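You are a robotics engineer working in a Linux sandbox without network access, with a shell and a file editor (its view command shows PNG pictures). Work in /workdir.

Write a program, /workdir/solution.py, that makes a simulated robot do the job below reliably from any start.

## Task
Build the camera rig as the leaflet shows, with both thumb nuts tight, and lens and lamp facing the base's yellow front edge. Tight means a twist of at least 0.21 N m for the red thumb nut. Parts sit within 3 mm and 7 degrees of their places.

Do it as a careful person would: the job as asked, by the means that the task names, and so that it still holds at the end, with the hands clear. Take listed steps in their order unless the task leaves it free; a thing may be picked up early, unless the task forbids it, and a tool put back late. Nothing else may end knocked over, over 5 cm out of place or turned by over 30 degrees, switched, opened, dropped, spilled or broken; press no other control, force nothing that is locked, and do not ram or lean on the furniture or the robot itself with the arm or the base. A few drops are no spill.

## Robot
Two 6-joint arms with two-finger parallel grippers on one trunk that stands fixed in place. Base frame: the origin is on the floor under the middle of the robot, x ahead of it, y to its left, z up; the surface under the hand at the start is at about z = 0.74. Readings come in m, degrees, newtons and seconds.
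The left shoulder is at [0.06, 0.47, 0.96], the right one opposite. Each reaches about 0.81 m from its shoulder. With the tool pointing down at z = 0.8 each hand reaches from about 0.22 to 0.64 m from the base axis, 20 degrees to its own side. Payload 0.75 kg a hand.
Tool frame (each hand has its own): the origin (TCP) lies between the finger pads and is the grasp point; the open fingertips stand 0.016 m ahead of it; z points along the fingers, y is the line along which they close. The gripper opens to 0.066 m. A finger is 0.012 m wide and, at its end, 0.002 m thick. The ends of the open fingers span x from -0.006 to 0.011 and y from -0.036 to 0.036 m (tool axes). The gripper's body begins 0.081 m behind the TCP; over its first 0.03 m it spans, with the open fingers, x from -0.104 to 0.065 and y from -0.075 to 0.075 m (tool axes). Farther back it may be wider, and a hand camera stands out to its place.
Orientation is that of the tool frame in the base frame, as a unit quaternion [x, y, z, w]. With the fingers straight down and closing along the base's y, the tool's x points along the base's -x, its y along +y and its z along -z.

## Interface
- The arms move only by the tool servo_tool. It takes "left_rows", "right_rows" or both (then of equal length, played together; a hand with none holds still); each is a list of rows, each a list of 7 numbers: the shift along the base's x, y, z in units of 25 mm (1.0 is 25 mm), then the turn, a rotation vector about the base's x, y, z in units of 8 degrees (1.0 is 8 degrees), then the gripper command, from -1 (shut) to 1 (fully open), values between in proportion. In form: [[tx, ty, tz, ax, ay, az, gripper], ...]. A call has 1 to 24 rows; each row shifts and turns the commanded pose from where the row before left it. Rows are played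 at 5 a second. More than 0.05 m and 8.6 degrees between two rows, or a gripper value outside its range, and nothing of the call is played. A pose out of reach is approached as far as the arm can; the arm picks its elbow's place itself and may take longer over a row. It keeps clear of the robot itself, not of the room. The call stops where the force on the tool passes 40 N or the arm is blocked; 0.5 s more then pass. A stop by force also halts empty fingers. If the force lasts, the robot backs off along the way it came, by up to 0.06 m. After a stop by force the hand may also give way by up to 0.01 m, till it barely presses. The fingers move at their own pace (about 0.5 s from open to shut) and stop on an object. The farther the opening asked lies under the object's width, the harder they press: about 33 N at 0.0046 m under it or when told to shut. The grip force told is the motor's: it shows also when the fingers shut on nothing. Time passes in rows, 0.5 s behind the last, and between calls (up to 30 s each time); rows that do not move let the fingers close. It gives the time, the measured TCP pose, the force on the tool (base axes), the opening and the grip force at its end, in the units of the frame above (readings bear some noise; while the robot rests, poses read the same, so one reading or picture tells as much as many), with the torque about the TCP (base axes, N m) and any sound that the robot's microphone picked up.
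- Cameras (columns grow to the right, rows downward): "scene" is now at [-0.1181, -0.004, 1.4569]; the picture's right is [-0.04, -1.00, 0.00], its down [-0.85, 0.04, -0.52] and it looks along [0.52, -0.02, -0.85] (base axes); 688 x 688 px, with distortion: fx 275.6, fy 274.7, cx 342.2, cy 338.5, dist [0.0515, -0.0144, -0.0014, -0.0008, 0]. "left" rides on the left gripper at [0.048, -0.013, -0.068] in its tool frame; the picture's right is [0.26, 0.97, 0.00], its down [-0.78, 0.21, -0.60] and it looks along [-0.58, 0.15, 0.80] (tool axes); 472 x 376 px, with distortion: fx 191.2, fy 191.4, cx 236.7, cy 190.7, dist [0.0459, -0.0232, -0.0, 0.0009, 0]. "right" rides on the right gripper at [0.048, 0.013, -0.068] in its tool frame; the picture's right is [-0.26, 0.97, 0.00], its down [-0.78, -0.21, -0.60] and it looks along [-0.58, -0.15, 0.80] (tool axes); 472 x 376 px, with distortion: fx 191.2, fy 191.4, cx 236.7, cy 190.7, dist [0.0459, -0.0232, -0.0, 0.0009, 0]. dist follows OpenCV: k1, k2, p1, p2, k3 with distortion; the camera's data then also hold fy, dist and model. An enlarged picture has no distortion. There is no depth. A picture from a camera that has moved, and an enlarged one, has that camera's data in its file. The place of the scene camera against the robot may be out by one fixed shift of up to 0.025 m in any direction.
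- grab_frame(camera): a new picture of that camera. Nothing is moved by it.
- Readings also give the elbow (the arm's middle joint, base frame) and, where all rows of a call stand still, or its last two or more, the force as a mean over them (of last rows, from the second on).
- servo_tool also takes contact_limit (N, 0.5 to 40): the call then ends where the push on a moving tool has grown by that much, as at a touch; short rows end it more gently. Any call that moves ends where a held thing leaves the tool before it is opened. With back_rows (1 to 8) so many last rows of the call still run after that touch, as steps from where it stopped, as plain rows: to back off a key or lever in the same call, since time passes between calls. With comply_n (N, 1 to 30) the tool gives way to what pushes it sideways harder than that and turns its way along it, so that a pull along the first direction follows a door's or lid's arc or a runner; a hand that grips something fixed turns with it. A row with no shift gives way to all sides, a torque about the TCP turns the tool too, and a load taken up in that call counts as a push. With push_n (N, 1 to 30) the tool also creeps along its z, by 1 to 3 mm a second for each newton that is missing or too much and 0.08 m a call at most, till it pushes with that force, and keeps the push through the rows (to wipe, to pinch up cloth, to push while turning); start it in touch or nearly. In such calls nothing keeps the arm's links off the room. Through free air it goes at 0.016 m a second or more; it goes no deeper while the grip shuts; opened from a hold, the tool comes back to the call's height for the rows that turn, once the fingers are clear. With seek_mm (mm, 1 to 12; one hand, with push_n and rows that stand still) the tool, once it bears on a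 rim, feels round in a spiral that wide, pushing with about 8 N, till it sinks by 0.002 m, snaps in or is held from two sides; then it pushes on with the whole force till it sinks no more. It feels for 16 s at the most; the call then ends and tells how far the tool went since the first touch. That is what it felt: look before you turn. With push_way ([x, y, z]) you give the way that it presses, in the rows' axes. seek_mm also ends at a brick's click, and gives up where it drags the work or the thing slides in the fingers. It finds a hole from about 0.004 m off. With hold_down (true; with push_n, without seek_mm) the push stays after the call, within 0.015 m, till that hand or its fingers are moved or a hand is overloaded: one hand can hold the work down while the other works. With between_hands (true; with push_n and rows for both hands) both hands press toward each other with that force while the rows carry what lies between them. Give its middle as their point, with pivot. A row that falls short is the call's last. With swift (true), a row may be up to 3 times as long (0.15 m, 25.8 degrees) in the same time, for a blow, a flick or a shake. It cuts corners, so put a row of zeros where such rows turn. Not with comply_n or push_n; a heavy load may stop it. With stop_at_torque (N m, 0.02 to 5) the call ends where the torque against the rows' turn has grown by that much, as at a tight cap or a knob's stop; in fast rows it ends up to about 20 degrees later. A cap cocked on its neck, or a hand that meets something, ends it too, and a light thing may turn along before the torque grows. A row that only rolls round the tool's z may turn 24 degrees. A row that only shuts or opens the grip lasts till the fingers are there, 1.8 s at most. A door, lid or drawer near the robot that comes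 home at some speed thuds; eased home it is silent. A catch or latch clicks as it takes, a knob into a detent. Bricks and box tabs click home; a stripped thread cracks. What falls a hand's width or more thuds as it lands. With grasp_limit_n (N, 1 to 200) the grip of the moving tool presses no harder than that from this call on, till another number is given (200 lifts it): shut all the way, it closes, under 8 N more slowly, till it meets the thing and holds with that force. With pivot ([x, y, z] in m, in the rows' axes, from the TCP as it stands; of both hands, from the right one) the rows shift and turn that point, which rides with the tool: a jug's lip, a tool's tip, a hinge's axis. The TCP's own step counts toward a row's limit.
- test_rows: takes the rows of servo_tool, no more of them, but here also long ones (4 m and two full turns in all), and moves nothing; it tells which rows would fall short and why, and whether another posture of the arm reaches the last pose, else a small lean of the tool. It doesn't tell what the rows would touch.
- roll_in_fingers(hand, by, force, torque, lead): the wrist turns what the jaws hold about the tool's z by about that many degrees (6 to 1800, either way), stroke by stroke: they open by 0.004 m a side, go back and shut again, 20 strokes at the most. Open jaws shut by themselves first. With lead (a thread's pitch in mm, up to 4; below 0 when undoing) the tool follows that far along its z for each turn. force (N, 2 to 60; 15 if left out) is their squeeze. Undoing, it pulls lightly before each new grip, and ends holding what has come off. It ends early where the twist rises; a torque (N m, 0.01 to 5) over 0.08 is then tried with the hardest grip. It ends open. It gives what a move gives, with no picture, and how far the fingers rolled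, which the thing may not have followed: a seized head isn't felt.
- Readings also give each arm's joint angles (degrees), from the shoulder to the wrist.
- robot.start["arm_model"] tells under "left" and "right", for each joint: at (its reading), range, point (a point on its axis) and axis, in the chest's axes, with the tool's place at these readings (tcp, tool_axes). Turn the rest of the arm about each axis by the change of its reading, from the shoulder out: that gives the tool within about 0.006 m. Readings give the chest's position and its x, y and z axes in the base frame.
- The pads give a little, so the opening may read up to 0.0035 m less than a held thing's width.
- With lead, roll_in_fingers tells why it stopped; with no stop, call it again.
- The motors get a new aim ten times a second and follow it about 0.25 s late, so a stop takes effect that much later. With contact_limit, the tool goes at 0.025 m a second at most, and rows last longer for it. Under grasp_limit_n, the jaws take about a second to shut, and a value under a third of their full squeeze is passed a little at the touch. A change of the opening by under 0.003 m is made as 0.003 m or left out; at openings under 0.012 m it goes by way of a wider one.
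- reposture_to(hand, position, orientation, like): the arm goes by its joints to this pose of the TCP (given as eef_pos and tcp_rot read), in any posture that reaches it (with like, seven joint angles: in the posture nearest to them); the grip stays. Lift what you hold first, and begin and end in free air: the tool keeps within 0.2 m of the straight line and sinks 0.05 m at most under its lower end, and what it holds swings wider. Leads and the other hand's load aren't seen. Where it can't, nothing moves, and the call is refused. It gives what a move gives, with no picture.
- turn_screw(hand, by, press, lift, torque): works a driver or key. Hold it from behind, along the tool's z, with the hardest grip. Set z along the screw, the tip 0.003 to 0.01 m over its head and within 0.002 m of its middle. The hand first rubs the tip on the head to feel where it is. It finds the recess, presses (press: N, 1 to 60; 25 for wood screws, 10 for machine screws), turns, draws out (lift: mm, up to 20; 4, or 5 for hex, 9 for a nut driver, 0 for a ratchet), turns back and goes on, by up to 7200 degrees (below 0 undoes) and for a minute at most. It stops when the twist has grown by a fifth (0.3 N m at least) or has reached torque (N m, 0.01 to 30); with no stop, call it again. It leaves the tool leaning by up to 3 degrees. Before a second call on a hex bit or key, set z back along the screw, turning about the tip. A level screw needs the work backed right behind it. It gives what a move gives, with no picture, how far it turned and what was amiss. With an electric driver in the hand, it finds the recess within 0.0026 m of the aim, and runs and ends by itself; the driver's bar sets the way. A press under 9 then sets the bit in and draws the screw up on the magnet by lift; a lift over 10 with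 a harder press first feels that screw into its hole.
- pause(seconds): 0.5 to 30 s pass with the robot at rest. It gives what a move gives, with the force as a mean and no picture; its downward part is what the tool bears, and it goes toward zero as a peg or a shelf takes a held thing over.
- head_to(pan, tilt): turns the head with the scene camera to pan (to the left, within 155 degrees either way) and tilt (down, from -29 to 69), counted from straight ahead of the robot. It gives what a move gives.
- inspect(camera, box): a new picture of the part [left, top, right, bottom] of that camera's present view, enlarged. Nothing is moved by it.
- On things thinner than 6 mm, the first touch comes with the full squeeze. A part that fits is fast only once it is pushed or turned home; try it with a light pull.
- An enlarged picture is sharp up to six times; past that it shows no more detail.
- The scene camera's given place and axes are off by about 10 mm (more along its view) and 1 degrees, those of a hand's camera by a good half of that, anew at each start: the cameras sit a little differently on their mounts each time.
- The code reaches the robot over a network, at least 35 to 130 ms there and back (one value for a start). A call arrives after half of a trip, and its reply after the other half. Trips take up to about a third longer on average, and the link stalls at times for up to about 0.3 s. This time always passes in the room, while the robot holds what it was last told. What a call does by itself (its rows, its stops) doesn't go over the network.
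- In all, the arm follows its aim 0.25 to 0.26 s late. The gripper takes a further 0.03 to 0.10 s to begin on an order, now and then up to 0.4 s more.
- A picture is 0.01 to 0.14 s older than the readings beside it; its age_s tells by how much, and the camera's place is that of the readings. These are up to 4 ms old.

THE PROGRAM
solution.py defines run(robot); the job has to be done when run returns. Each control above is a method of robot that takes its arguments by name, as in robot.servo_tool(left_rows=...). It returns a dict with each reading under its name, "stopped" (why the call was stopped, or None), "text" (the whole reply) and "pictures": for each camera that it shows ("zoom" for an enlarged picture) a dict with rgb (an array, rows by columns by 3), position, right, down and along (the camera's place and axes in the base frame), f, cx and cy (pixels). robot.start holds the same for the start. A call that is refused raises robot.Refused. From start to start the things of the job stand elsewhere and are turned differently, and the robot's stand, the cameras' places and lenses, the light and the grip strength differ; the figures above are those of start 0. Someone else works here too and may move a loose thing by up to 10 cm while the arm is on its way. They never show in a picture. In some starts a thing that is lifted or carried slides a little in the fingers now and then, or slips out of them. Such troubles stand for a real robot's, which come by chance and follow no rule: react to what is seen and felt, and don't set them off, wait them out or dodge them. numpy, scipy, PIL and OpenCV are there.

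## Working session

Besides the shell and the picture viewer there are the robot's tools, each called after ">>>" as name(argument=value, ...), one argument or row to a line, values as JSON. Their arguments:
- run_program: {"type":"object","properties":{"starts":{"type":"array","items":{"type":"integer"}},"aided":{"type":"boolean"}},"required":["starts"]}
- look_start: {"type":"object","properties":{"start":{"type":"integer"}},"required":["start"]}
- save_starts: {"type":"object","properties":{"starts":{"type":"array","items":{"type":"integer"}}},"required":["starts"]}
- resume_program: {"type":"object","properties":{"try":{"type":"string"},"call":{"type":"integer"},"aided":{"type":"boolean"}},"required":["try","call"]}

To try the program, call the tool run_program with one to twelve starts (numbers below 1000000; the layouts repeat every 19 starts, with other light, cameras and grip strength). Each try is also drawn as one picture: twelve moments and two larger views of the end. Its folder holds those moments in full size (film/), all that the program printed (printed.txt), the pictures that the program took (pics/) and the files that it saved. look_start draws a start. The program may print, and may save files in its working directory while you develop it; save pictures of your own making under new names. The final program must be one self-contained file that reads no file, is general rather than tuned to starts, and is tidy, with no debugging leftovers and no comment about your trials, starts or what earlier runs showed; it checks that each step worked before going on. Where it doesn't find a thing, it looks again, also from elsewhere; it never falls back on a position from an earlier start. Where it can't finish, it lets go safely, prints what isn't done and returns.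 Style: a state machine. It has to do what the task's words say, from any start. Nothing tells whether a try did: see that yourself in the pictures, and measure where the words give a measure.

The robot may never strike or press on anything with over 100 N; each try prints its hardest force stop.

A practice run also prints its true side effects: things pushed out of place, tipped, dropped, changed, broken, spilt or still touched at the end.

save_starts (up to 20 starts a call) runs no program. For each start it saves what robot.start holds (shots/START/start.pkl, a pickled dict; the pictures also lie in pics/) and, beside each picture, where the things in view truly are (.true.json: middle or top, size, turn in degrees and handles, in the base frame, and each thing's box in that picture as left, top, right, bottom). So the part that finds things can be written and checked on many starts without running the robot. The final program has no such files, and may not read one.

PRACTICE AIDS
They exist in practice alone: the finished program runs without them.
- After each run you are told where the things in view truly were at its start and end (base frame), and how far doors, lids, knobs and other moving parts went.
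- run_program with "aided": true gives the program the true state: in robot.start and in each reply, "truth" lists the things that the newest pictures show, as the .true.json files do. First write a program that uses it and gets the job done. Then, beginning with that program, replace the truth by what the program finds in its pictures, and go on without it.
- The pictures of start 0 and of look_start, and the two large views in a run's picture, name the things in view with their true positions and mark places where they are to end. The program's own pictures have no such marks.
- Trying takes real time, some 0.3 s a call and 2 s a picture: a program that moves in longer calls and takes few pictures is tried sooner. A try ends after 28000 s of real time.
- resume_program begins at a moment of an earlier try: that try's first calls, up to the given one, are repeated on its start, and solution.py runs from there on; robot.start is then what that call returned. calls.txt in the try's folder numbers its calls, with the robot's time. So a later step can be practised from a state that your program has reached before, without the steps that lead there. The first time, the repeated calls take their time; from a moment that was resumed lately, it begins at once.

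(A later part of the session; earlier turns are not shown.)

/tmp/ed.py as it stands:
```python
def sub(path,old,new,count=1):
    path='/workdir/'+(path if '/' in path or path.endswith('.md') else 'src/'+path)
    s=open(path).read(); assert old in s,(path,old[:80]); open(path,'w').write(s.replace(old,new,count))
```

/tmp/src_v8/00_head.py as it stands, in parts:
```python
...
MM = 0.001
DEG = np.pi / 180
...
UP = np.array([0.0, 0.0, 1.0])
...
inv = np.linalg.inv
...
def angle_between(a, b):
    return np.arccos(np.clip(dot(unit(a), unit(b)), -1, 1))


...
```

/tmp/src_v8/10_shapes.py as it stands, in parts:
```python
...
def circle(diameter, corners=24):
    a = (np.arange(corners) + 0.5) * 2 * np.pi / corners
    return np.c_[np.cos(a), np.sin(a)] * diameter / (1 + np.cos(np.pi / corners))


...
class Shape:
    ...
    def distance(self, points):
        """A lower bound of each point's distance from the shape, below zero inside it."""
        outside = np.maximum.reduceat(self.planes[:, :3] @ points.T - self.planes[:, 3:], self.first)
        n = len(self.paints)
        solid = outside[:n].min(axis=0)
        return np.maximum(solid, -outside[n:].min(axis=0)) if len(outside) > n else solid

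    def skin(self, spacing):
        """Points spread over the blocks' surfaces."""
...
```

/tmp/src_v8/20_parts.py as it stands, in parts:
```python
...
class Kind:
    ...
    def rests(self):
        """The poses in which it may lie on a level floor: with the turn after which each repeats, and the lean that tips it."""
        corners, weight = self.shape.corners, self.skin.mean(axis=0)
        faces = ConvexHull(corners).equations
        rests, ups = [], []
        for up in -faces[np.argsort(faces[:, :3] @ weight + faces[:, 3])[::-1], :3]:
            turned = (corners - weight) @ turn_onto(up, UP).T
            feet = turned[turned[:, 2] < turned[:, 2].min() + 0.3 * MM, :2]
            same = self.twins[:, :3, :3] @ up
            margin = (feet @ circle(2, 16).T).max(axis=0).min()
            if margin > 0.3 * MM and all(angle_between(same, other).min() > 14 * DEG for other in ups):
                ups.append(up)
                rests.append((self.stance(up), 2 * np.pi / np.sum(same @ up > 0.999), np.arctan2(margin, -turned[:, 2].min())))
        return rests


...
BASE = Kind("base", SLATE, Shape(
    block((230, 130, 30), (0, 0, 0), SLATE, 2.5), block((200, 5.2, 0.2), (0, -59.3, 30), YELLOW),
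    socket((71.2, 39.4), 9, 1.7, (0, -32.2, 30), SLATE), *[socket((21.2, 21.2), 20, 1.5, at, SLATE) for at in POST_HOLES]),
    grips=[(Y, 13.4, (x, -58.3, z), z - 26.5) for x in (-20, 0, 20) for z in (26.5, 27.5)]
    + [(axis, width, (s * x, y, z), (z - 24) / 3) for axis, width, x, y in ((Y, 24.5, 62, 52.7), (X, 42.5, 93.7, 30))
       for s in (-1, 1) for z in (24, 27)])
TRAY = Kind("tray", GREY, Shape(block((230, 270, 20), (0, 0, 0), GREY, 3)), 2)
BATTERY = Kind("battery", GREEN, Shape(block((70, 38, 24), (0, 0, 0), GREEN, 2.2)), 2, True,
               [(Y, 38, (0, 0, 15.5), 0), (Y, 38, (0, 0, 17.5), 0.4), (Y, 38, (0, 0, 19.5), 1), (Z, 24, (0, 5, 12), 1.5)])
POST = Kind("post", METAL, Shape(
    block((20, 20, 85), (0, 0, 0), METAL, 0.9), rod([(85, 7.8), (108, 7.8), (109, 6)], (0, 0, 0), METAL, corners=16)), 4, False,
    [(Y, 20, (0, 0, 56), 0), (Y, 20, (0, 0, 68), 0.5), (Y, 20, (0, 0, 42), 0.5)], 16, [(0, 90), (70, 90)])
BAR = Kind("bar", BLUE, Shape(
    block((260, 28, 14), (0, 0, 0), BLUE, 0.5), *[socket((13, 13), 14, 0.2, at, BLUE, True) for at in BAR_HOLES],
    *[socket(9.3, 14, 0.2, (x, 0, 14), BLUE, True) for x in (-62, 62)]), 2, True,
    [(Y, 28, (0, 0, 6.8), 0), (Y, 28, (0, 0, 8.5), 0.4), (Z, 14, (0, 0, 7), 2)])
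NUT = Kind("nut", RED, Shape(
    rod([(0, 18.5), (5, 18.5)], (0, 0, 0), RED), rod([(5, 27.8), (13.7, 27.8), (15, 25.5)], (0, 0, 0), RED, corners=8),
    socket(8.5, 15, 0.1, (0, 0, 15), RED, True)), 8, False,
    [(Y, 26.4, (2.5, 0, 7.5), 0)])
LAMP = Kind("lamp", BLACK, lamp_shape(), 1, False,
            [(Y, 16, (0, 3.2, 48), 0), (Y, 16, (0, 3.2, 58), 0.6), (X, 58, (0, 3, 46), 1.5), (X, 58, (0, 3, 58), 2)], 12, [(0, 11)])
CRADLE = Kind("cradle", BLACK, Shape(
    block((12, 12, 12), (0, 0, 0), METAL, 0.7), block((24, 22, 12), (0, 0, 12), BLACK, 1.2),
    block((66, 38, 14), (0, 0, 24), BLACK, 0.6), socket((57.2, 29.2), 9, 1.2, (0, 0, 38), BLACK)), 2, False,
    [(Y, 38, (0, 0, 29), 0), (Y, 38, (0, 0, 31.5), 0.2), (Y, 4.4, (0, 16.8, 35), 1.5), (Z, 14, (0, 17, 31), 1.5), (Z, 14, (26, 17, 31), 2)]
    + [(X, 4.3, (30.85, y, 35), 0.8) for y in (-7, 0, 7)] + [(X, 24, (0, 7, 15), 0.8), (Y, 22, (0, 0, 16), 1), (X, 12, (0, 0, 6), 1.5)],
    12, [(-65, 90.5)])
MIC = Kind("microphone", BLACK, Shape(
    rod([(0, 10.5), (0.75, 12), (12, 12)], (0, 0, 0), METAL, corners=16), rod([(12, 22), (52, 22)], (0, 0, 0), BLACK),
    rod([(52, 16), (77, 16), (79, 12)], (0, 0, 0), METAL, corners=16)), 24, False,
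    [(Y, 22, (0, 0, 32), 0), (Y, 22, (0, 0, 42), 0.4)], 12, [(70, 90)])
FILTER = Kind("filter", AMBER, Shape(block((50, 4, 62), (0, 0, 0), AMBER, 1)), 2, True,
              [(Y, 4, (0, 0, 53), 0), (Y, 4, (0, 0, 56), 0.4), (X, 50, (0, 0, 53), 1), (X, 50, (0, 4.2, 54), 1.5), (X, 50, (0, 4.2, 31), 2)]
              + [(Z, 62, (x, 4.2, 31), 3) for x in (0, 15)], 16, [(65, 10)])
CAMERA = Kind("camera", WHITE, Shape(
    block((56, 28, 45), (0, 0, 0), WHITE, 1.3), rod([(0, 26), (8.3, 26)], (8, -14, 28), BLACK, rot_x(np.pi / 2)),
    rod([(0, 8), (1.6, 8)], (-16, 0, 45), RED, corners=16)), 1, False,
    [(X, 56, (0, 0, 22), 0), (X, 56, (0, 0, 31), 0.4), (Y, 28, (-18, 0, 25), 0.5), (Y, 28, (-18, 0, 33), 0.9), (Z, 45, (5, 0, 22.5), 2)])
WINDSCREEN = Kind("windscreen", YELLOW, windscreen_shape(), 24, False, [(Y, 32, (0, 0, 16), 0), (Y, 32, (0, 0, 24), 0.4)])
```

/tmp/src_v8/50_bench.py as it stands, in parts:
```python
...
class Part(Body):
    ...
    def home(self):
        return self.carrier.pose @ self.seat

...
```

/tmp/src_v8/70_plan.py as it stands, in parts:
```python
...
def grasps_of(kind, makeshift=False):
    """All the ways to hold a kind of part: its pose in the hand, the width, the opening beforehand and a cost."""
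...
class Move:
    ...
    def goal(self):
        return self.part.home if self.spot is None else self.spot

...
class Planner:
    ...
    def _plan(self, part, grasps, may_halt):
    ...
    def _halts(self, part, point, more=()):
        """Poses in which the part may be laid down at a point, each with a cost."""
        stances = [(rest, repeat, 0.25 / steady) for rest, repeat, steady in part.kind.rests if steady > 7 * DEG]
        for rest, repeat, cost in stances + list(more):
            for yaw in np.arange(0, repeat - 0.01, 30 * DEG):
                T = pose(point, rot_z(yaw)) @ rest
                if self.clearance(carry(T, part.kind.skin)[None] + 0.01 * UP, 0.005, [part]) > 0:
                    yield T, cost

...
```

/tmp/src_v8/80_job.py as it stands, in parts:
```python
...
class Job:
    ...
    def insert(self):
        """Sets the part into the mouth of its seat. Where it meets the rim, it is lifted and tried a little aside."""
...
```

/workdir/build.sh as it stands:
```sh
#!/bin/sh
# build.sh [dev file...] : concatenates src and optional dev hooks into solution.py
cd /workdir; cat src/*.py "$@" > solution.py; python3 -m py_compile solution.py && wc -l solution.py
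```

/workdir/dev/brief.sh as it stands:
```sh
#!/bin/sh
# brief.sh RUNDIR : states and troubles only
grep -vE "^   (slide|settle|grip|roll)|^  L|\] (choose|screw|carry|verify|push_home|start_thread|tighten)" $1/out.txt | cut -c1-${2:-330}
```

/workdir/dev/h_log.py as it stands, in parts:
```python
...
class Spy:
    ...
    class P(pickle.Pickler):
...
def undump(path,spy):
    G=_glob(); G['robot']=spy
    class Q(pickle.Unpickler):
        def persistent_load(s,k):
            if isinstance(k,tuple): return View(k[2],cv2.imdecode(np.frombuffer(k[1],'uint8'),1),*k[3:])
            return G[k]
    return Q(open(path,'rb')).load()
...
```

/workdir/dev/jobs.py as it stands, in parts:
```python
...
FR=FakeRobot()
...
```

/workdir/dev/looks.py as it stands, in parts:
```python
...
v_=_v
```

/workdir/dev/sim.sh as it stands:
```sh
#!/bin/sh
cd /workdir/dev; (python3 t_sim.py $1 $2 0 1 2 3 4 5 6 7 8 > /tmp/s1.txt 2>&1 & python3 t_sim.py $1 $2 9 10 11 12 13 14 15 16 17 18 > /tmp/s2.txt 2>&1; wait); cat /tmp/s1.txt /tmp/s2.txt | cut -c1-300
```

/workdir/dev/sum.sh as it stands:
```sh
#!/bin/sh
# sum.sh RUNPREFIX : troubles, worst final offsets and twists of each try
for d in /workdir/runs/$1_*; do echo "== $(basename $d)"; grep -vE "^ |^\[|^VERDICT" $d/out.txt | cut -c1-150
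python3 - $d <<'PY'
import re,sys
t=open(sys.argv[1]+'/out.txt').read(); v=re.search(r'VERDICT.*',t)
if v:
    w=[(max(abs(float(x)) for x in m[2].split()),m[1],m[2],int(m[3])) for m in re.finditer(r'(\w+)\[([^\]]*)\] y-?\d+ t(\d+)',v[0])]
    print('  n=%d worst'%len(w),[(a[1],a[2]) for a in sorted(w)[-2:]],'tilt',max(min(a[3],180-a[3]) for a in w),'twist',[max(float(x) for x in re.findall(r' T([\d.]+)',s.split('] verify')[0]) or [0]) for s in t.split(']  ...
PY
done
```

```bash
cd /workdir && cat > /tmp/e1.py <<'EOF'
import sys; sys.path.insert(0,'/tmp')
from ed import sub
sub('20_parts.py','''        corners, weight = self.shape.corners, self.skin.mean(axis=0)
        faces = ConvexHull(corners).equations
''','''        corners, cells = self.shape.corners, np.stack(np.meshgrid(*np.linspace(self.shape.low, self.shape.high, 42)[1:-1].T), axis=-1).reshape(-1, 3)
        weight, faces = cells[self.shape.distance(cells) < 0].mean(axis=0), ConvexHull(corners).equations
''')
sub('20_parts.py','''            margin = (feet @ circle(2, 16).T).max(axis=0).min()
            if margin > 0.3 * MM and all(''','''            margin = (feet @ circle(2, 360).T).max(axis=0).min()
            if margin > 0.2 * MM and all(''')
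sub('70_plan.py','''if steady > 7 * DEG]''','''if steady > 6.8 * DEG]''')
EOF
python3 /tmp/e1.py; ./build.sh; cd dev;  cat > t1.py <<'EOF'
from jobs import *
for k in (BATTERY,POST,BAR,NUT,LAMP,CRADLE,MIC,FILTER,CAMERA,WINDSCREEN,BASE,TRAY):
    print(k.name,*['%s %.1f'%(v_(r[0][2,:3],1),r[2]/DEG) for r in k.rests])
lean=lambda H:'%d%s'%(angle_between(H[:3,2],-UP)/DEG,'^' if H[2,0]>0.1 else '')
job=undump('/workdir/runs/030_start95/ck/611.pkl',FR)[0]; B=job.bench; P=job.planner; p=B.parts[6]
print(p.home[:3,3],p.centre)
for halt in (False,True):
    m=P._plan(p,grasps_of(LAMP),halt); print(m.arm.side,m.width,m.cost,lean(m.grip),lean(m.goal@inv(m.hold)),m.spot)
EOF
python3 t1.py
```

```text
2469 solution.py
battery [0.0 0.0 1.0] 58.1 [0.0 1.0 0.0] 32.9 [-1.0 0.0 0.0] 19.2
post [1.0 0.0 0.0] 46.0 [0.0 0.0 1.0] 12.8 [0.0 0.0 -1.0] 2.6
bar [0.0 0.0 1.0] 65.2 [0.0 1.0 0.0] 30.2 [-1.0 0.0 0.0] 3.1
nut [0.0 0.0 -1.0] 62.7 [0.0 0.0 1.0] 46.8 [0.5 -0.5 0.6] 3.7 [0.7 -0.7 0.0] 15.6
lamp [0.0 -1.0 0.0] 65.5 [0.0 1.0 0.0] 55.4 [-1.0 0.0 0.0] 18.6 [1.0 0.0 0.0] 18.6 [0.0 0.0 -1.0] 12.5 [0.0 0.3 -1.0] 3.8 [0.7 0.0 0.8] 13.1 [-0.7 0.0 0.8] 13.1 [0.0 0.0 1.0] 6.3
cradle [0.0 0.0 -1.0] 55.1 [0.0 0.9 0.5] 27.3 [0.0 1.0 0.0] 2.8 [0.7 0.0 0.7] 23.6 [0.0 0.0 1.0] 13.8 [1.0 0.0 0.0] 1.4
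microphone [-1.0 0.3 0.0] 8.1 [0.0 0.0 1.0] 7.7 [0.0 0.0 -1.0] 8.4
filter [0.0 1.0 0.0] 85.5 [1.0 0.0 0.0] 5.2 [0.0 0.0 1.0] 4.1
camera [0.0 -1.0 0.0] 55.5 [0.0 1.0 0.0] 10.6 [0.2 1.0 0.1] 6.2 [0.0 0.9 0.5] 0.6 [0.0 0.0 -1.0] 16.3 [0.0 0.0 1.0] 29.4 [-1.0 0.0 0.0] 25.2 [1.0 0.0 0.0] 24.5 [-0.8 0.6 0.0] 2.7
windscreen [0.5 -0.9 0.0] 7.8 [0.0 0.0 -1.0] 11.0 [-0.5 0.3 -0.8] 1.2 [0.0 0.0 1.0] 29.7
base [0.0 0.0 1.0] 77.4 [0.0 0.0 -1.0] 76.8 [0.0 -1.0 0.0] 13.6 [0.0 1.0 0.0] 13.5 [-1.0 0.0 0.0] 7.5 [1.0 0.0 0.0] 7.5
tray [0.0 0.0 1.0] 85.1 [0.0 0.0 -1.0] 85.1 [-1.0 0.0 0.0] 5.6 [0.0 1.0 0.0] 4.7
[ 0.4 -0.1  0.8] [ 0.4  0.2  0.8]
left 0.016 inf 14^ 15^ None
left 0.016 1.4340719279555985 15^ 25 [[-0.   1.   0.   0.3]
 [-0.8 -0.   0.7 -0.2]
 [ 0.7  0.   0.8  0.7]
 [ 0.   0.   0.   1. ]]
```

```bash
cd /workdir && ./build.sh dev/h_log.py && echo "030_start95 611" > dev/resume.txt
```

```text
2646 solution.py
```

>>> resume_program(
  try="030_start95",
  call=611,
  aided=true,
)

```text
start 95: the program ran to its end; ended at 1357 s after 376 calls; force stops 0; side effects: none; picture: runs/031_start95/film.png
truly, at the start (base frame, m): camera rig base middle [0.438, -0.029, 0.755], turned 161.0 degrees; square post middle [0.507, 0.21, 0.798], turned -101.0 degrees; square post middle [0.494, 0.142, 0.798], turned -101.0 degrees; blue cross bar middle [0.433, 0.301, 0.767], turned -11.0 degrees; camera cradle middle [0.548, -0.478, 0.759], turned -178.0 degrees; small camera middle [0.44, -0.29, 0.783], turned -70.0 degrees; small video lamp middle [0.429, 0.226, 0.783], turned -101.0 degrees; amber lamp filter middle [0.416, 0.162, 0.775], turned -101.0 degrees; stick microphone middle [0.624, -0.346, 0.751], turned 91.0 degrees; yellow windscreen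 middle [0.444, -0.408, 0.78], turned -90.0 degrees; green battery pack middle [0.359, -0.348, 0.772], turned -102.0 degrees; red thumb nut middle [0.345, 0.242, 0.767], turned -101.0 degrees; red thumb nut middle [0.332, 0.175, 0.767], turned -101.0 degrees; first gear tray middle [0.419, 0.227, 0.75], turned -101.0 degrees; letter p block middle [0.532, 0.483, 0.753], turned -98.0 degrees; letter r block middle [0.594, 0.455, 0.753], turned -176.0 degrees
truly, at the end (base frame, m): camera rig base middle [0.365, -0.005, 0.755], turned 157.0 degrees; square post middle [0.41, -0.057, 0.804], turned -25.0 degrees; square post middle [0.296, -0.008, 0.804], turned -25.0 degrees; blue cross bar middle [0.352, -0.032, 0.842], turned 157.0 degrees; camera cradle middle [0.352, -0.033, 0.856], turned 157.0 degrees; small camera middle [0.354, -0.029, 0.889], turned 157.0 degrees; small video lamp middle [0.457, -0.077, 0.872], turned 157.0 degrees; amber lamp filter middle [0.46, -0.071, 0.892], turned -23.0 degrees; stick microphone middle [0.248, 0.012, 0.876], turned 174.0 degrees; yellow windscreen middle [0.248, 0.012, 0.909], turned 102.0 degrees; green battery pack middle [0.379, 0.025, 0.773], turned -23.0 degrees; red thumb nut middle [0.41, -0.057, 0.856], turned -60.0 degrees; red thumb nut middle [0.296, -0.008, 0.856], turned -122.0 degrees; letter z block middle [0.532, 0.547, 0.753], turned -170.0 degrees
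```

```bash
cd /workdir; rm -f dev/resume.txt; dev/brief.sh runs/031_start95 150 | head -14; dev/sum.sh 031; grep -A12 "lay_down" runs/031_start95/out.txt | grep -E "^  L|dip" | head -6 | cut -c1-120
```

```text
[0 #611] pick lamp left w16 c1.4 15^>25 via [28 -20 74]
[917 #632] lay_down 
   dip 11.6 went[-0.8 3.9 -9.0] F[-4 11 3]
[935 #654] pick lamp right w16 c0.8 25>15^
[973 #679] insert 
   dip 11.8 went[-1.5 -0.4 -11.1] F[-4 -6 -1] off[-0.8 0.5 5.7]
[986 #695] pick cradle right w38 c0.0 0>0
  recapture cradle rivals 1+0 moved 0.1 (0.1s)
[1012 #714] insert 
   dip 9.3 went[-0.9 -1.7 -10.7] F[-3 -6 -0] off[-0.8 -1.6 3.7]
[1030 #735] pick microphone right w22 c0.2 15>15 via [44 -55 75]
  recapture microphone rivals 1+0 moved 0.2 (0.1s)
[1083 #757] lay_down 
   dip 11.2 went[-2.2 0.2 -7.2] F[-2 -0 6]
== 031_start95
The rig is built.
END t=1357 calls=987 cpu=72
  n=12 worst [('filt', '0.8 1.3 0.0'), ('bar', '1.4 -0.1 0.0')] tilt 0 twist []
  L5 ag0.70 h0.1/0.2 s0.77 f0.72 d0.4/0.4 E[-3 1 0] t40
  L6 ag0.72 h0.4/0.0 s0.78 f0.72 d0.6/0.6 E[-3 0 0] t41
   dip 11.6 went[-0.8 3.9 -9.0] F[-4 11 3]
  L7 ag0.71 h0.3/0.1 s0.82 f0.72 d1.1/0.3 E[-2 -0 1] t40
  L31 ag0.73 h0.1/0.1 s0.68 f0.56 d0.1/0.2 E[-9 -3 1] t89
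   dip 11.2 went[-2.2 0.2 -7.2] F[-2 -0 6]
```

```bash
cd /workdir && ./build.sh && timeout 570 dev/sim.sh | cut -c1-260
```

```text
2469 solution.py
0 431,-21,161 L65>375,8,147 c6.3 | bat:r0.1(0>0)via33,0,77 c6.0 | nut:l0.5(14>15)via38,-3,84 lam:l0.9(15^>25)via31,-14,74 mic:r0.2(15>15)via42,-60,75 mic:r2.5(30^>60) fil:l1.9(44>45)  77s
1 458,-84,-15 R72>395,-109,-28 R70>334,-55,-11 c3.5 | nut:l0.2(0>0)via31,-2,84  25s
2 514,-8,-93 R160>356,-5,-93 L53>310,47,-100 c1.4 | cra:r2.2(28>28)via41,-28,76 cra:r2.2(61>0) mic:r2.2(30^>60)  38s
3 543,16,-161 L77>481,-9,-131 L69>413,14,-115 L60>354,-25,-98 c2.9 | nut:l0.2(0>0)via38,0,84 cra:r3.3(48>48)via47,-47,74 mic:r2.3(30^>60)  32s
4 504,3,-175 L140>366,52,-129 c1.6 | cra:r2.3(61>0)via47,-55,74  36s
5 439,-69,-2 R95>347,-35,-48 c3.6 | nut:l0.3(0>0)via35,0,84  27s
6 448,-89,-106 R90>371,-105,-102 R66>327,-48,-49 c3.6 | nut:l0.3(0>0)via33,0,84 cra:r6.0(40^>90)  37s
7 512,-39,-97 R160>353,-15,-98 c3.6 | nut:l0.6(15>15)via37,-4,84 cra:r2.2(28>28)via43,-56,74 cra:r2.3(61>0)  32s
8 461,-7,-71 R106>340,-17,-103 c2.7 | nut:l0.2(0>0)via37,0,84 cra:r1.9(15>43)via46,-52,74 cra:r2.2(61>0) mic:r3.3(0>90)  31s
9 430,-41,-118 L100>336,8,-121 c2.3 |  28s
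10 456,-150,-12 R98>369,-96,-20 R14>356,-94,-26 c3.9 | nut:l0.4(15>15)via34,-5,84  27s
11 459,33,163 L112>360,97,-149 c1.6 | bat:r1.7(30>30) cra:r5.2(28>90) mic:r3.0(0>90)  31s
12 482,1,-96 R139>344,-11,-96 R97>301,85,-92 c1.1 | cra:r4.4(54>54)via43,-52,74 mic:r2.6(15^>75)  38s
13 458,-56,-140 R121>356,-112,-103 R136>303,24,-89 c2.1 | nut:l0.4(15>15)via33,5,84 cra:r2.3(61>0)  26s
14 455,-148,-91 R110>381,-81,-56 R32>343,-62,-42 c3.3 | nut:l0.2(0>0)via34,-2,84 cra:r2.0(28>28)via44,-28,74 cra:r2.8(61>0)  39s
15 514,-13,135 L112>391,-41,169 L116>332,65,-174 c1.7 | bat:r0.2(14>14)via29,3,77 c0.9 |  35s
16 512,-77,-80 R160>347,-95,-78 R115>295,18,-92 c2.0 | nut:l0.2(0>0)via32,-1,84 cra:r2.8(31>31)via41,-31,76 cra:r2.2(61>0)  45s
17 434,-116,-66 R158>303,-44,-75 c3.0 | nut:l0.2(0>0)via32,0,84 mic:r2.4(15^>75)  25s
18 573,-91,-16 R140>430,-126,-42 R60>371,-83,-58 L39>364,-41,-57 c3.6 | nut:l0.3(0>0)via37,0,84 cra:r3.3(61>0) mic:r2.3(30^>60)  23s
```

```bash
cd /workdir && rm -rf /tmp/src_v8 && cp -r src /tmp/src_v8; ./build.sh dev/h_log.py; df -h /workdir | tail -1; du -sh runs
```

```text
2646 solution.py
/dev/vda        252G   34G   48G  42% /
32G	runs
```

>>> run_program(
  starts=[100,101,102,103,104,105,106,107,108,109,110,111],
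  aided=true,
)

```text
start 100: the program ran to its end; ended at 1109 s after 788 calls; force stops 0; side effects: none; picture: runs/032_start100/film.png
truly, at the start (base frame, m): camera rig base middle [0.433, -0.091, 0.755], turned -3.0 degrees; square post middle [0.483, 0.246, 0.798], turned -96.0 degrees; square post middle [0.476, 0.176, 0.798], turned -96.0 degrees; blue cross bar middle [0.402, 0.33, 0.767], turned -6.0 degrees; camera cradle middle [0.496, -0.264, 0.767], turned -70.0 degrees; small camera middle [0.414, -0.3, 0.783], turned -50.0 degrees; small video lamp middle [0.404, 0.255, 0.783], turned -96.0 degrees; amber lamp filter middle [0.397, 0.19, 0.775], turned -96.0 degrees; stick microphone middle [0.542, -0.391, 0.787], turned -70.0 degrees; yellow windscreen middle [0.458, -0.411, 0.78], turned -70.0 degrees; green battery pack middle [0.358, -0.383, 0.772], turned -82.0 degrees; red thumb nut middle [0.319, 0.264, 0.767], turned -96.0 degrees; red thumb nut middle [0.312, 0.196, 0.767], turned -96.0 degrees; second gear tray middle [0.433, -0.356, 0.75], turned -70.0 degrees; first gear tray middle [0.394, 0.256, 0.75], turned -96.0 degrees
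truly, at the end (base frame, m): camera rig base middle [0.359, -0.054, 0.755], turned -46.0 degrees; square post middle [0.337, 0.011, 0.804], turned 42.0 degrees; square post middle [0.423, -0.078, 0.804], turned -48.0 degrees; blue cross bar middle [0.38, -0.032, 0.842], turned -45.0 degrees; camera cradle middle [0.38, -0.032, 0.856], turned 135.0 degrees; small camera middle [0.377, -0.035, 0.889], turned -46.0 degrees; small video lamp middle [0.3, 0.049, 0.872], turned -46.0 degrees; amber lamp filter middle [0.296, 0.044, 0.892], turned 134.0 degrees; stick microphone middle [0.46, -0.114, 0.876], turned -50.0 degrees; yellow windscreen middle [0.46, -0.113, 0.909], turned -148.0 degrees; green battery pack middle [0.336, -0.075, 0.773], turned -46.0 degrees; red thumb nut middle [0.423, -0.078, 0.856], turned -21.0 degrees; red thumb nut middle [0.337, 0.011, 0.856], turned -117.0 degrees; letter z block middle [0.532, 0.597, 0.753], turned -170.0 degrees

start 101: the program ran to its end; ended at 1129 s after 796 calls; force stops 0; side effects: none; picture: runs/032_start101/film.png
truly, at the start (base frame, m): camera rig base middle [0.451, -0.106, 0.755], turned -107.0 degrees; square post middle [0.532, 0.185, 0.798], turned -90.0 degrees; square post middle [0.532, 0.115, 0.798], turned -90.0 degrees; blue cross bar middle [0.442, 0.26, 0.767], turned 0.0 degrees; camera cradle middle [0.586, -0.343, 0.754], turned -81.0 degrees; small camera middle [0.406, -0.376, 0.783], turned -62.0 degrees; small video lamp middle [0.452, 0.185, 0.783], turned -90.0 degrees; amber lamp filter middle [0.452, 0.12, 0.775], turned -90.0 degrees; stick microphone middle [0.511, -0.491, 0.787], turned -82.0 degrees; yellow windscreen middle [0.425, -0.493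, 0.78], turned -82.0 degrees; green battery pack middle [0.333, -0.444, 0.772], turned -94.0 degrees; red thumb nut middle [0.367, 0.185, 0.767], turned -90.0 degrees; red thumb nut middle [0.367, 0.117, 0.767], turned -90.0 degrees; first gear tray middle [0.442, 0.185, 0.75], turned -90.0 degrees; second gear tray middle [0.412, -0.434, 0.75], turned -82.0 degrees
truly, at the end (base frame, m): camera rig base middle [0.298, -0.066, 0.755], turned -92.0 degrees; square post middle [0.326, -0.129, 0.804], turned -95.0 degrees; square post middle [0.33, -0.005, 0.804], turned 177.0 degrees; blue cross bar middle [0.328, -0.066, 0.842], turned -91.0 degrees; camera cradle middle [0.329, -0.065, 0.856], turned 89.0 degrees; small camera middle [0.324, -0.065, 0.889], turned -91.0 degrees; small video lamp middle [0.331, 0.048, 0.872], turned -91.0 degrees; amber lamp filter middle [0.325, 0.048, 0.892], turned 89.0 degrees; stick microphone middle [0.326, -0.179, 0.876], turned -101.0 degrees; yellow windscreen middle [0.325, -0.179, 0.909], turned -26.0 degrees; green battery pack middle [0.266, -0.064, 0.773], turned -92.0 degrees; red thumb nut middle [0.326, -0.129, 0.856], turned -151.0 degrees; red thumb nut middle [0.33, -0.005, 0.856], turned 56.0 degrees; second gear tray middle [0.412, -0.434, 0.75], turned -83.0 degrees; letter z block middle [0.532, 0.497, 0.753], turned -170.0 degrees

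start 102: the program ran to its end; ended at 1250 s after 842 calls; force stops 0; side effects: none; picture: runs/032_start102/film.png
truly, at the start (base frame, m): camera rig base middle [0.522, -0.04, 0.755], turned -98.0 degrees; square post middle [0.557, 0.253, 0.798], turned -83.0 degrees; square post middle [0.565, 0.183, 0.798], turned -83.0 degrees; blue cross bar middle [0.459, 0.317, 0.767], turned 7.0 degrees; camera cradle middle [0.353, -0.211, 0.754], turned -5.0 degrees; small camera middle [0.453, -0.32, 0.783], turned -75.0 degrees; small video lamp middle [0.478, 0.243, 0.783], turned -83.0 degrees; amber lamp filter middle [0.485, 0.179, 0.775], turned -83.0 degrees; stick microphone middle [0.53, -0.456, 0.787], turned -95.0 degrees; yellow windscreen middle [0.447, -0.439, 0.78], turned -95.0 degrees; green battery pack middle [0.367, -0.371, 0.772], turned -107.0 degrees; red thumb nut middle [0.393, 0.233, 0.767], turned -83.0 degrees; red thumb nut middle [0.401, 0.166, 0.767], turned -83.0 degrees; first gear tray middle [0.468, 0.242, 0.75], turned -83.0 degrees; second gear tray middle [0.447, -0.378, 0.75], turned -95.0 degrees
truly, at the end (base frame, m): camera rig base middle [0.331, 0.001, 0.755], turned -106.0 degrees; square post middle [0.377, 0.053, 0.804], turned -18.0 degrees; square post middle [0.344, -0.067, 0.804], turned 164.0 degrees; blue cross bar middle [0.361, -0.007, 0.842], turned 75.0 degrees; camera cradle middle [0.361, -0.007, 0.856], turned 75.0 degrees; small camera middle [0.356, -0.005, 0.889], turned -105.0 degrees; small video lamp middle [0.39, 0.103, 0.872], turned -104.0 degrees; amber lamp filter middle [0.383, 0.105, 0.892], turned -104.0 degrees; stick microphone middle [0.332, -0.117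, 0.876], turned -138.0 degrees; yellow windscreen middle [0.332, -0.117, 0.909], turned -118.0 degrees; green battery pack middle [0.301, 0.01, 0.773], turned 75.0 degrees; red thumb nut middle [0.344, -0.067, 0.856], turned -139.0 degrees; red thumb nut middle [0.377, 0.053, 0.856], turned 104.0 degrees; letter z block middle [0.582, 0.547, 0.753], turned -170.0 degrees

start 103: the program ran to its end; ended at 1245 s after 897 calls; force stops 0; side effects: none; picture: runs/032_start103/film.png
truly, at the start (base frame, m): camera rig base middle [0.458, 0.006, 0.755], turned -72.0 degrees; square post middle [0.538, 0.321, 0.798], turned -85.0 degrees; square post middle [0.545, 0.252, 0.798], turned -85.0 degrees; blue cross bar middle [0.441, 0.387, 0.767], turned 5.0 degrees; camera cradle middle [0.306, -0.14, 0.759], turned -17.0 degrees; small camera middle [0.426, -0.257, 0.783], turned -69.0 degrees; small video lamp middle [0.458, 0.314, 0.783], turned -85.0 degrees; amber lamp filter middle [0.465, 0.249, 0.775], turned -85.0 degrees; stick microphone middle [0.624, -0.434, 0.751], turned -88.0 degrees; yellow windscreen middle [0.431, -0.375, 0.78], turned -89.0 degrees; green battery pack middle [0.346, -0.316, 0.772], turned -101.0 degrees; red thumb nut middle [0.374, 0.306, 0.767], turned -85.0 degrees; red thumb nut middle [0.38, 0.238, 0.767], turned -85.0 degrees; first gear tray middle [0.448, 0.313, 0.75], turned -85.0 degrees; second gear tray middle [0.426, -0.315, 0.75], turned -89.0 degrees
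truly, at the end (base frame, m): camera rig base middle [0.32, 0.056, 0.755], turned -97.0 degrees; square post middle [0.358, 0.113, 0.804], turned 172.0 degrees; square post middle [0.342, -0.01, 0.804], turned 80.0 degrees; blue cross bar middle [0.35, 0.052, 0.842], turned -96.0 degrees; camera cradle middle [0.35, 0.053, 0.856], turned -96.0 degrees; small camera middle [0.345, 0.053, 0.889], turned -96.0 degrees; small video lamp middle [0.362, 0.166, 0.872], turned -96.0 degrees; amber lamp filter middle [0.356, 0.166, 0.892], turned -96.0 degrees; stick microphone middle [0.338, -0.061, 0.876], turned -35.0 degrees; yellow windscreen middle [0.339, -0.061, 0.909], turned 83.0 degrees; green battery pack middle [0.289, 0.06, 0.773], turned -97.0 degrees; red thumb nut middle [0.342, -0.01, 0.856], turned 11.0 degrees; red thumb nut middle [0.358, 0.113, 0.856], turned 17.0 degrees; letter z block middle [0.532, 0.597, 0.753], turned -170.0 degrees; letter p block middle [0.532, 0.533, 0.753], turned -98.0 degrees

start 104: the program ran to its end; ended at 1403 s after 940 calls; force stops 0; side effects: none; picture: runs/032_start104/film.png
truly, at the start (base frame, m): camera rig base middle [0.43, -0.018, 0.755], turned -118.0 degrees; square post middle [0.502, 0.268, 0.798], turned -95.0 degrees; square post middle [0.495, 0.198, 0.798], turned -95.0 degrees; blue cross bar middle [0.419, 0.351, 0.767], turned -5.0 degrees; camera cradle middle [0.56, -0.269, 0.767], turned -100.0 degrees; small camera middle [0.471, -0.26, 0.783], turned -80.0 degrees; small video lamp middle [0.422, 0.275, 0.783], turned -95.0 degrees; amber lamp filter middle [0.416, 0.211, 0.775], turned -95.0 degrees; stick microphone middle [0.536, -0.402, 0.787],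 turned -100.0 degrees; yellow windscreen middle [0.454, -0.378, 0.78], turned -100.0 degrees; green battery pack middle [0.381, -0.304, 0.772], turned -112.0 degrees; red thumb nut middle [0.337, 0.283, 0.767], turned -95.0 degrees; red thumb nut middle [0.331, 0.216, 0.767], turned -95.0 degrees; second gear tray middle [0.46, -0.318, 0.75], turned -100.0 degrees; first gear tray middle [0.412, 0.276, 0.75], turned -95.0 degrees; camera rig leaflet middle [0.76, 0.007, 0.873], turned -87.0 degrees
truly, at the end (base frame, m): camera rig base middle [0.347, 0.03, 0.755], turned -101.0 degrees; square post middle [0.388, 0.085, 0.804], turned -103.0 degrees; square post middle [0.365, -0.037, 0.804], turned -103.0 degrees; blue cross bar middle [0.376, 0.025, 0.842], turned -101.0 degrees; camera cradle middle [0.377, 0.026, 0.856], turned -101.0 degrees; small camera middle [0.373, 0.027, 0.889], turned -101.0 degrees; small video lamp middle [0.398, 0.138, 0.872], turned -101.0 degrees; amber lamp filter middle [0.392, 0.139, 0.892], turned 79.0 degrees; stick microphone middle [0.355, -0.086, 0.876], turned 86.0 degrees; yellow windscreen middle [0.355, -0.086, 0.909], turned 105.0 degrees; green battery pack middle [0.315, 0.036, 0.773], turned 79.0 degrees; red thumb nut middle [0.388, 0.085, 0.856], turned -68.0 degrees; red thumb nut middle [0.365, -0.037, 0.856], turned -12.0 degrees; letter z block middle [0.532, 0.597, 0.753], turned -170.0 degrees; letter p block middle [0.532, 0.533, 0.753], turned -98.0 degrees

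start 105: the program ran to its end; ended at 1176 s after 805 calls; force stops 0; side effects: none; picture: runs/032_start105/film.png
truly, at the start (base frame, m): camera rig base middle [0.456, -0.129, 0.755], turned -13.0 degrees; square post middle [0.54, 0.147, 0.798], turned -92.0 degrees; square post middle [0.538, 0.077, 0.798], turned -92.0 degrees; blue cross bar middle [0.452, 0.225, 0.767], turned -2.0 degrees; camera cradle middle [0.563, -0.255, 0.758], turned 94.0 degrees; small camera middle [0.43, -0.345, 0.783], turned -68.0 degrees; small video lamp middle [0.46, 0.15, 0.783], turned -92.0 degrees; amber lamp filter middle [0.458, 0.085, 0.775], turned -92.0 degrees; stick microphone middle [0.584, -0.493, 0.779], turned 179.0 degrees; yellow windscreen middle [0.438, -0.463, 0.78], turned -88.0 degrees; green battery pack middle [0.351, -0.405, 0.772], turned -100.0 degrees; red thumb nut middle [0.375, 0.153, 0.767], turned -92.0 degrees; red thumb nut middle [0.373, 0.085, 0.767], turned -92.0 degrees; first gear tray middle [0.45, 0.15, 0.75], turned -92.0 degrees; second gear tray middle [0.431, -0.403, 0.75], turned -88.0 degrees; letter p block middle [0.532, 0.433, 0.753], turned -98.0 degrees
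truly, at the end (base frame, m): camera rig base middle [0.356, -0.073, 0.755], turned -33.0 degrees; square post middle [0.321, -0.014, 0.804], turned -36.0 degrees; square post middle [0.425, -0.082, 0.804], turned -126.0 degrees; blue cross bar middle [0.372, -0.048, 0.842], turned -33.0 degrees; camera cradle middle [0.372, -0.047, 0.856], turned 147.0 degrees; small camera middle [0.37, -0.051, 0.889], turned -33.0 degrees; small video lamp middle [0.277, 0.014, 0.872], turned -33.0 degrees; amber lamp filter middle [0.273, 0.008, 0.892], turned -33.0 degrees; stick microphone middle [0.468, -0.11, 0.876], turned 127.0 degrees; yellow windscreen middle [0.468, -0.11, 0.909], turned 7.0 degrees; green battery pack middle [0.338, -0.099, 0.773], turned 146.0 degrees; red thumb nut middle [0.425, -0.082, 0.856], turned -107.0 degrees; red thumb nut middle [0.321, -0.014, 0.856], turned -39.0 degrees; second gear tray middle [0.431, -0.403, 0.75], turned -88.0 degrees; letter z block middle [0.532, 0.497, 0.753], turned -170.0 degrees

start 106: the program ran to its end; ended at 1061 s after 719 calls; force stops 0; side effects: none; picture: runs/032_start106/film.png
truly, at the start (base frame, m): camera rig base middle [0.448, 0.022, 0.755], turned 164.0 degrees; square post middle [0.528, 0.322, 0.798], turned -86.0 degrees; square post middle [0.533, 0.252, 0.798], turned -86.0 degrees; blue cross bar middle [0.432, 0.39, 0.767], turned 4.0 degrees; camera cradle middle [0.492, -0.141, 0.754], turned 176.0 degrees; small camera middle [0.414, -0.245, 0.783], turned -68.0 degrees; small video lamp middle [0.448, 0.316, 0.783], turned -86.0 degrees; amber lamp filter middle [0.453, 0.251, 0.775], turned -86.0 degrees; stick microphone middle [0.61, -0.361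, 0.751], turned 91.0 degrees; yellow windscreen middle [0.423, -0.363, 0.78], turned -88.0 degrees; green battery pack middle [0.335, -0.307, 0.772], turned -100.0 degrees; red thumb nut middle [0.363, 0.309, 0.767], turned -86.0 degrees; red thumb nut middle [0.369, 0.241, 0.767], turned -86.0 degrees; second gear tray middle [0.415, -0.304, 0.75], turned -88.0 degrees; first gear tray middle [0.438, 0.315, 0.75], turned -86.0 degrees; camera rig leaflet middle [0.715, 0.056, 0.873], turned -87.0 degrees
truly, at the end (base frame, m): camera rig base middle [0.362, 0.079, 0.755], turned -161.0 degrees; square post middle [0.431, 0.071, 0.804], turned 17.0 degrees; square post middle [0.314, 0.031, 0.804], turned 108.0 degrees; blue cross bar middle [0.373, 0.051, 0.842], turned 19.0 degrees; camera cradle middle [0.373, 0.051, 0.856], turned -161.0 degrees; small camera middle [0.371, 0.055, 0.889], turned -161.0 degrees; small video lamp middle [0.481, 0.088, 0.872], turned -161.0 degrees; amber lamp filter middle [0.479, 0.094, 0.892], turned 19.0 degrees; stick microphone middle [0.265, 0.013, 0.876], turned -135.0 degrees; yellow windscreen middle [0.265, 0.013, 0.909], turned 156.0 degrees; green battery pack middle [0.352, 0.109, 0.773], turned 19.0 degrees; red thumb nut middle [0.431, 0.071, 0.856], turned -112.0 degrees; red thumb nut middle [0.314, 0.031, 0.856], turned 147.0 degrees; letter z block middle [0.532, 0.597, 0.753], turned -170.0 degrees; letter p block middle [0.532, 0.533, 0.753], turned -98.0 degrees

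start 107: the program ran to its end; ended at 1166 s after 841 calls; force stops 0; side effects: none; picture: runs/032_start107/film.png
truly, at the start (base frame, m): camera rig base middle [0.496, -0.014, 0.755], turned -97.0 degrees; square post middle [0.55, 0.322, 0.798], turned -83.0 degrees; square post middle [0.559, 0.252, 0.798], turned -83.0 degrees; blue cross bar middle [0.452, 0.385, 0.767], turned 7.0 degrees; camera cradle middle [0.621, -0.145, 0.758], turned -76.0 degrees; small camera middle [0.491, -0.242, 0.783], turned -70.0 degrees; small video lamp middle [0.471, 0.312, 0.783], turned -83.0 degrees; amber lamp filter middle [0.479, 0.247, 0.775], turned -83.0 degrees; stick microphone middle [0.601, -0.475, 0.751], turned -5.0 degrees; yellow windscreen middle [0.495, -0.36, 0.78], turned -90.0 degrees; green battery pack middle [0.41, -0.3, 0.772], turned -102.0 degrees; red thumb nut middle [0.386, 0.301, 0.767], turned -83.0 degrees; red thumb nut middle [0.395, 0.234, 0.767], turned -83.0 degrees; first gear tray middle [0.461, 0.31, 0.75], turned -83.0 degrees; letter p block middle [0.582, 0.533, 0.753], turned -98.0 degrees; letter r block middle [0.644, 0.505, 0.753], turned -176.0 degrees
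truly, at the end (base frame, m): camera rig base middle [0.317, 0.055, 0.755], turned -99.0 degrees; square post middle [0.356, 0.112, 0.804], turned 170.0 degrees; square post middle [0.337, -0.011, 0.804], turned 169.0 degrees; blue cross bar middle [0.348, 0.051, 0.842], turned 82.0 degrees; camera cradle middle [0.348, 0.052, 0.856], turned -98.0 degrees; small camera middle [0.344, 0.053, 0.889], turned -98.0 degrees; small video lamp middle [0.364, 0.164, 0.872], turned -98.0 degrees; amber lamp filter middle [0.357, 0.165, 0.892], turned 82.0 degrees; stick microphone middle [0.331, -0.061, 0.876], turned -124.0 degrees; yellow windscreen middle [0.332, -0.061, 0.909], turned 41.0 degrees; green battery pack middle [0.285, 0.059, 0.773], turned -99.0 degrees; red thumb nut middle [0.356, 0.112, 0.856], turned 13.0 degrees; red thumb nut middle [0.337, -0.011, 0.856], turned 6.0 degrees

start 108: the program ran to its end; ended at 1058 s after 746 calls; force stops 0; side effects: none; picture: runs/032_start108/film.png
truly, at the start (base frame, m): camera rig base middle [0.459, -0.05, 0.755], turned -142.0 degrees; square post middle [0.509, 0.267, 0.798], turned -87.0 degrees; square post middle [0.513, 0.197, 0.798], turned -87.0 degrees; blue cross bar middle [0.415, 0.337, 0.767], turned 3.0 degrees; camera cradle middle [0.444, -0.514, 0.754], turned -28.0 degrees; small camera middle [0.441, -0.291, 0.783], turned -70.0 degrees; small video lamp middle [0.429, 0.263, 0.783], turned -87.0 degrees; amber lamp filter middle [0.432, 0.198, 0.775], turned -87.0 degrees; stick microphone middle [0.53, -0.42, 0.787], turned -90.0 degrees; yellow windscreen middle [0.445, -0.41, 0.78], turned -90.0 degrees; green battery pack middle [0.36, -0.35, 0.772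], turned -102.0 degrees; red thumb nut middle [0.344, 0.258, 0.767], turned -87.0 degrees; red thumb nut middle [0.348, 0.19, 0.767], turned -87.0 degrees; first gear tray middle [0.419, 0.262, 0.75], turned -87.0 degrees; second gear tray middle [0.44, -0.35, 0.75], turned -90.0 degrees; letter p block middle [0.532, 0.483, 0.753], turned -98.0 degrees
truly, at the end (base frame, m): camera rig base middle [0.306, 0.027, 0.755], turned -97.0 degrees; square post middle [0.342, 0.085, 0.804], turned 82.0 degrees; square post middle [0.328, -0.038, 0.804], turned -99.0 degrees; blue cross bar middle [0.336, 0.023, 0.842], turned -96.0 degrees; camera cradle middle [0.336, 0.023, 0.856], turned -97.0 degrees; small camera middle [0.332, 0.024, 0.889], turned -97.0 degrees; small video lamp middle [0.348, 0.136, 0.872], turned -96.0 degrees; amber lamp filter middle [0.342, 0.136, 0.892], turned 84.0 degrees; stick microphone middle [0.323, -0.091, 0.876], turned -137.0 degrees; yellow windscreen middle [0.323, -0.09, 0.909], turned 50.0 degrees; green battery pack middle [0.273, 0.031, 0.773], turned -97.0 degrees; red thumb nut middle [0.342, 0.085, 0.856], turned -80.0 degrees; red thumb nut middle [0.328, -0.038, 0.856], turned 50.0 degrees; letter z block middle [0.532, 0.547, 0.753], turned -170.0 degrees; letter p block middle [0.532, 0.483, 0.753], turned -98.0 degrees

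start 109: the program ran to its end; ended at 1183 s after 838 calls; force stops 0; side effects: none; picture: runs/032_start109/film.png
truly, at the start (base frame, m): camera rig base middle [0.435, -0.151, 0.755], turned -92.0 degrees; square post middle [0.543, 0.168, 0.798], turned -88.0 degrees; square post middle [0.546, 0.098, 0.798], turned -88.0 degrees; blue cross bar middle [0.451, 0.24, 0.767], turned 2.0 degrees; camera cradle middle [0.527, -0.341, 0.754], turned 173.0 degrees; small camera middle [0.433, -0.442, 0.783], turned -67.0 degrees; small video lamp middle [0.463, 0.165, 0.783], turned -88.0 degrees; amber lamp filter middle [0.466, 0.1, 0.775], turned -88.0 degrees; stick microphone middle [0.528, -0.566, 0.787], turned -87.0 degrees; yellow windscreen middle [0.443, -0.56, 0.78], turned -87.0 degrees; green battery pack middle [0.355, -0.504, 0.772], turned -99.0 degrees; red thumb nut middle [0.378, 0.162, 0.767], turned -88.0 degrees; red thumb nut middle [0.381, 0.094, 0.767], turned -88.0 degrees; first gear tray middle [0.453, 0.165, 0.75], turned -88.0 degrees; letter p block middle [0.532, 0.383, 0.753], turned -98.0 degrees; letter r block middle [0.594, 0.355, 0.753], turned -176.0 degrees
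truly, at the end (base frame, m): camera rig base middle [0.339, -0.071, 0.755], turned -38.0 degrees; square post middle [0.309, -0.009, 0.804], turned -130.0 degrees; square post middle [0.407, -0.086, 0.804], turned -131.0 degrees; blue cross bar middle [0.357, -0.047, 0.842], turned -38.0 degrees; camera cradle middle [0.357, -0.047, 0.856], turned -37.0 degrees; small camera middle [0.355, -0.05, 0.889], turned -38.0 degrees; small video lamp middle [0.267, 0.022, 0.872], turned -37.0 degrees; amber lamp filter middle [0.263, 0.016, 0.892], turned 143.0 degrees; stick microphone middle [0.448, -0.117, 0.876], turned -53.0 degrees; yellow windscreen middle [0.449, -0.116, 0.909], turned -157.0 degrees; green battery pack middle [0.319, -0.097, 0.773], turned -38.0 degrees; red thumb nut middle [0.309, -0.009, 0.856], turned -80.0 degrees; red thumb nut middle [0.407, -0.086, 0.856], turned -158.0 degrees; second gear tray middle [0.435, -0.5, 0.75], turned -87.0 degrees

start 110: the program ran to its end; ended at 1219 s after 874 calls; force stops 0; side effects: none; picture: runs/032_start110/film.png
truly, at the start (base frame, m): camera rig base middle [0.524, 0.002, 0.755], turned 136.0 degrees; square post middle [0.558, 0.296, 0.798], turned -83.0 degrees; square post middle [0.566, 0.227, 0.798], turned -83.0 degrees; blue cross bar middle [0.459, 0.359, 0.767], turned 7.0 degrees; camera cradle middle [0.494, -0.434, 0.759], turned 96.0 degrees; small camera middle [0.423, -0.231, 0.783], turned -56.0 degrees; small video lamp middle [0.478, 0.286, 0.783], turned -83.0 degrees; amber lamp filter middle [0.486, 0.221, 0.775], turned -83.0 degrees; stick microphone middle [0.54, -0.335, 0.787], turned -76.0 degrees; yellow windscreen middle [0.455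, -0.345, 0.78], turned -76.0 degrees; green battery pack middle [0.358, -0.307, 0.772], turned -88.0 degrees; red thumb nut middle [0.394, 0.275, 0.767], turned -83.0 degrees; red thumb nut middle [0.403, 0.208, 0.767], turned -83.0 degrees; second gear tray middle [0.436, -0.288, 0.75], turned -76.0 degrees; first gear tray middle [0.468, 0.285, 0.75], turned -83.0 degrees; camera rig leaflet middle [0.77, 0.036, 0.873], turned -89.0 degrees
truly, at the end (base frame, m): camera rig base middle [0.355, 0.077, 0.755], turned -174.0 degrees; square post middle [0.42, 0.054, 0.804], turned -86.0 degrees; blue cross bar middle [0.359, 0.046, 0.842], turned -174.0 degrees; camera cradle middle [0.359, 0.046, 0.856], turned -174.0 degrees; small camera middle [0.358, 0.051, 0.889], turned -174.0 degrees; small video lamp middle [0.473, 0.058, 0.872], turned -174.0 degrees; amber lamp filter middle [0.473, 0.064, 0.892], turned 6.0 degrees; stick microphone middle [0.246, 0.034, 0.876], turned 48.0 degrees; yellow windscreen middle [0.245, 0.033, 0.909], turned -34.0 degrees; green battery pack middle [0.352, 0.108, 0.773], turned 6.0 degrees; red thumb nut middle [0.296, 0.04, 0.856], turned 55.0 degrees; red thumb nut middle [0.42, 0.054, 0.856], turned -78.0 degrees; letter z block middle [0.582, 0.597, 0.753], turned -170.0 degrees

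start 111: the program ran to its end; ended at 1094 s after 768 calls; force stops 0; side effects: none; picture: runs/032_start111/film.png
truly, at the start (base frame, m): camera rig base middle [0.518, -0.077, 0.755], turned -80.0 degrees; square post middle [0.582, 0.224, 0.798], turned -80.0 degrees; square post middle [0.594, 0.155, 0.798], turned -80.0 degrees; blue cross bar middle [0.481, 0.283, 0.767], turned 10.0 degrees; camera cradle middle [0.667, -0.442, 0.754], turned -99.0 degrees; small camera middle [0.485, -0.299, 0.783], turned -68.0 degrees; small video lamp middle [0.503, 0.211, 0.783], turned -80.0 degrees; amber lamp filter middle [0.514, 0.147, 0.775], turned -80.0 degrees; stick microphone middle [0.579, -0.424, 0.787], turned -88.0 degrees; yellow windscreen middle [0.494, -0.417, 0.78], turned -88.0 degrees; green battery pack middle [0.407, -0.36, 0.772], turned -100.0 degrees; red thumb nut middle [0.419, 0.197, 0.767], turned -80.0 degrees; red thumb nut middle [0.431, 0.13, 0.767], turned -80.0 degrees; first gear tray middle [0.493, 0.209, 0.75], turned -80.0 degrees; second gear tray middle [0.487, -0.357, 0.75], turned -88.0 degrees
truly, at the end (base frame, m): camera rig base middle [0.312, -0.024, 0.755], turned -72.0 degrees; square post middle [0.321, 0.044, 0.804], turned -75.0 degrees; square post middle [0.359, -0.074, 0.804], turned -165.0 degrees; blue cross bar middle [0.341, -0.014, 0.842], turned -72.0 degrees; camera cradle middle [0.341, -0.013, 0.856], turned 108.0 degrees; small camera middle [0.337, -0.014, 0.889], turned -72.0 degrees; small video lamp middle [0.305, 0.095, 0.872], turned -72.0 degrees; amber lamp filter middle [0.299, 0.092, 0.892], turned 108.0 degrees; stick microphone middle [0.377, -0.122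, 0.876], turned 156.0 degrees; yellow windscreen middle [0.377, -0.121, 0.909], turned 31.0 degrees; green battery pack middle [0.282, -0.033, 0.773], turned 108.0 degrees; red thumb nut middle [0.359, -0.074, 0.856], turned -151.0 degrees; red thumb nut middle [0.321, 0.044, 0.856], turned -31.0 degrees
```

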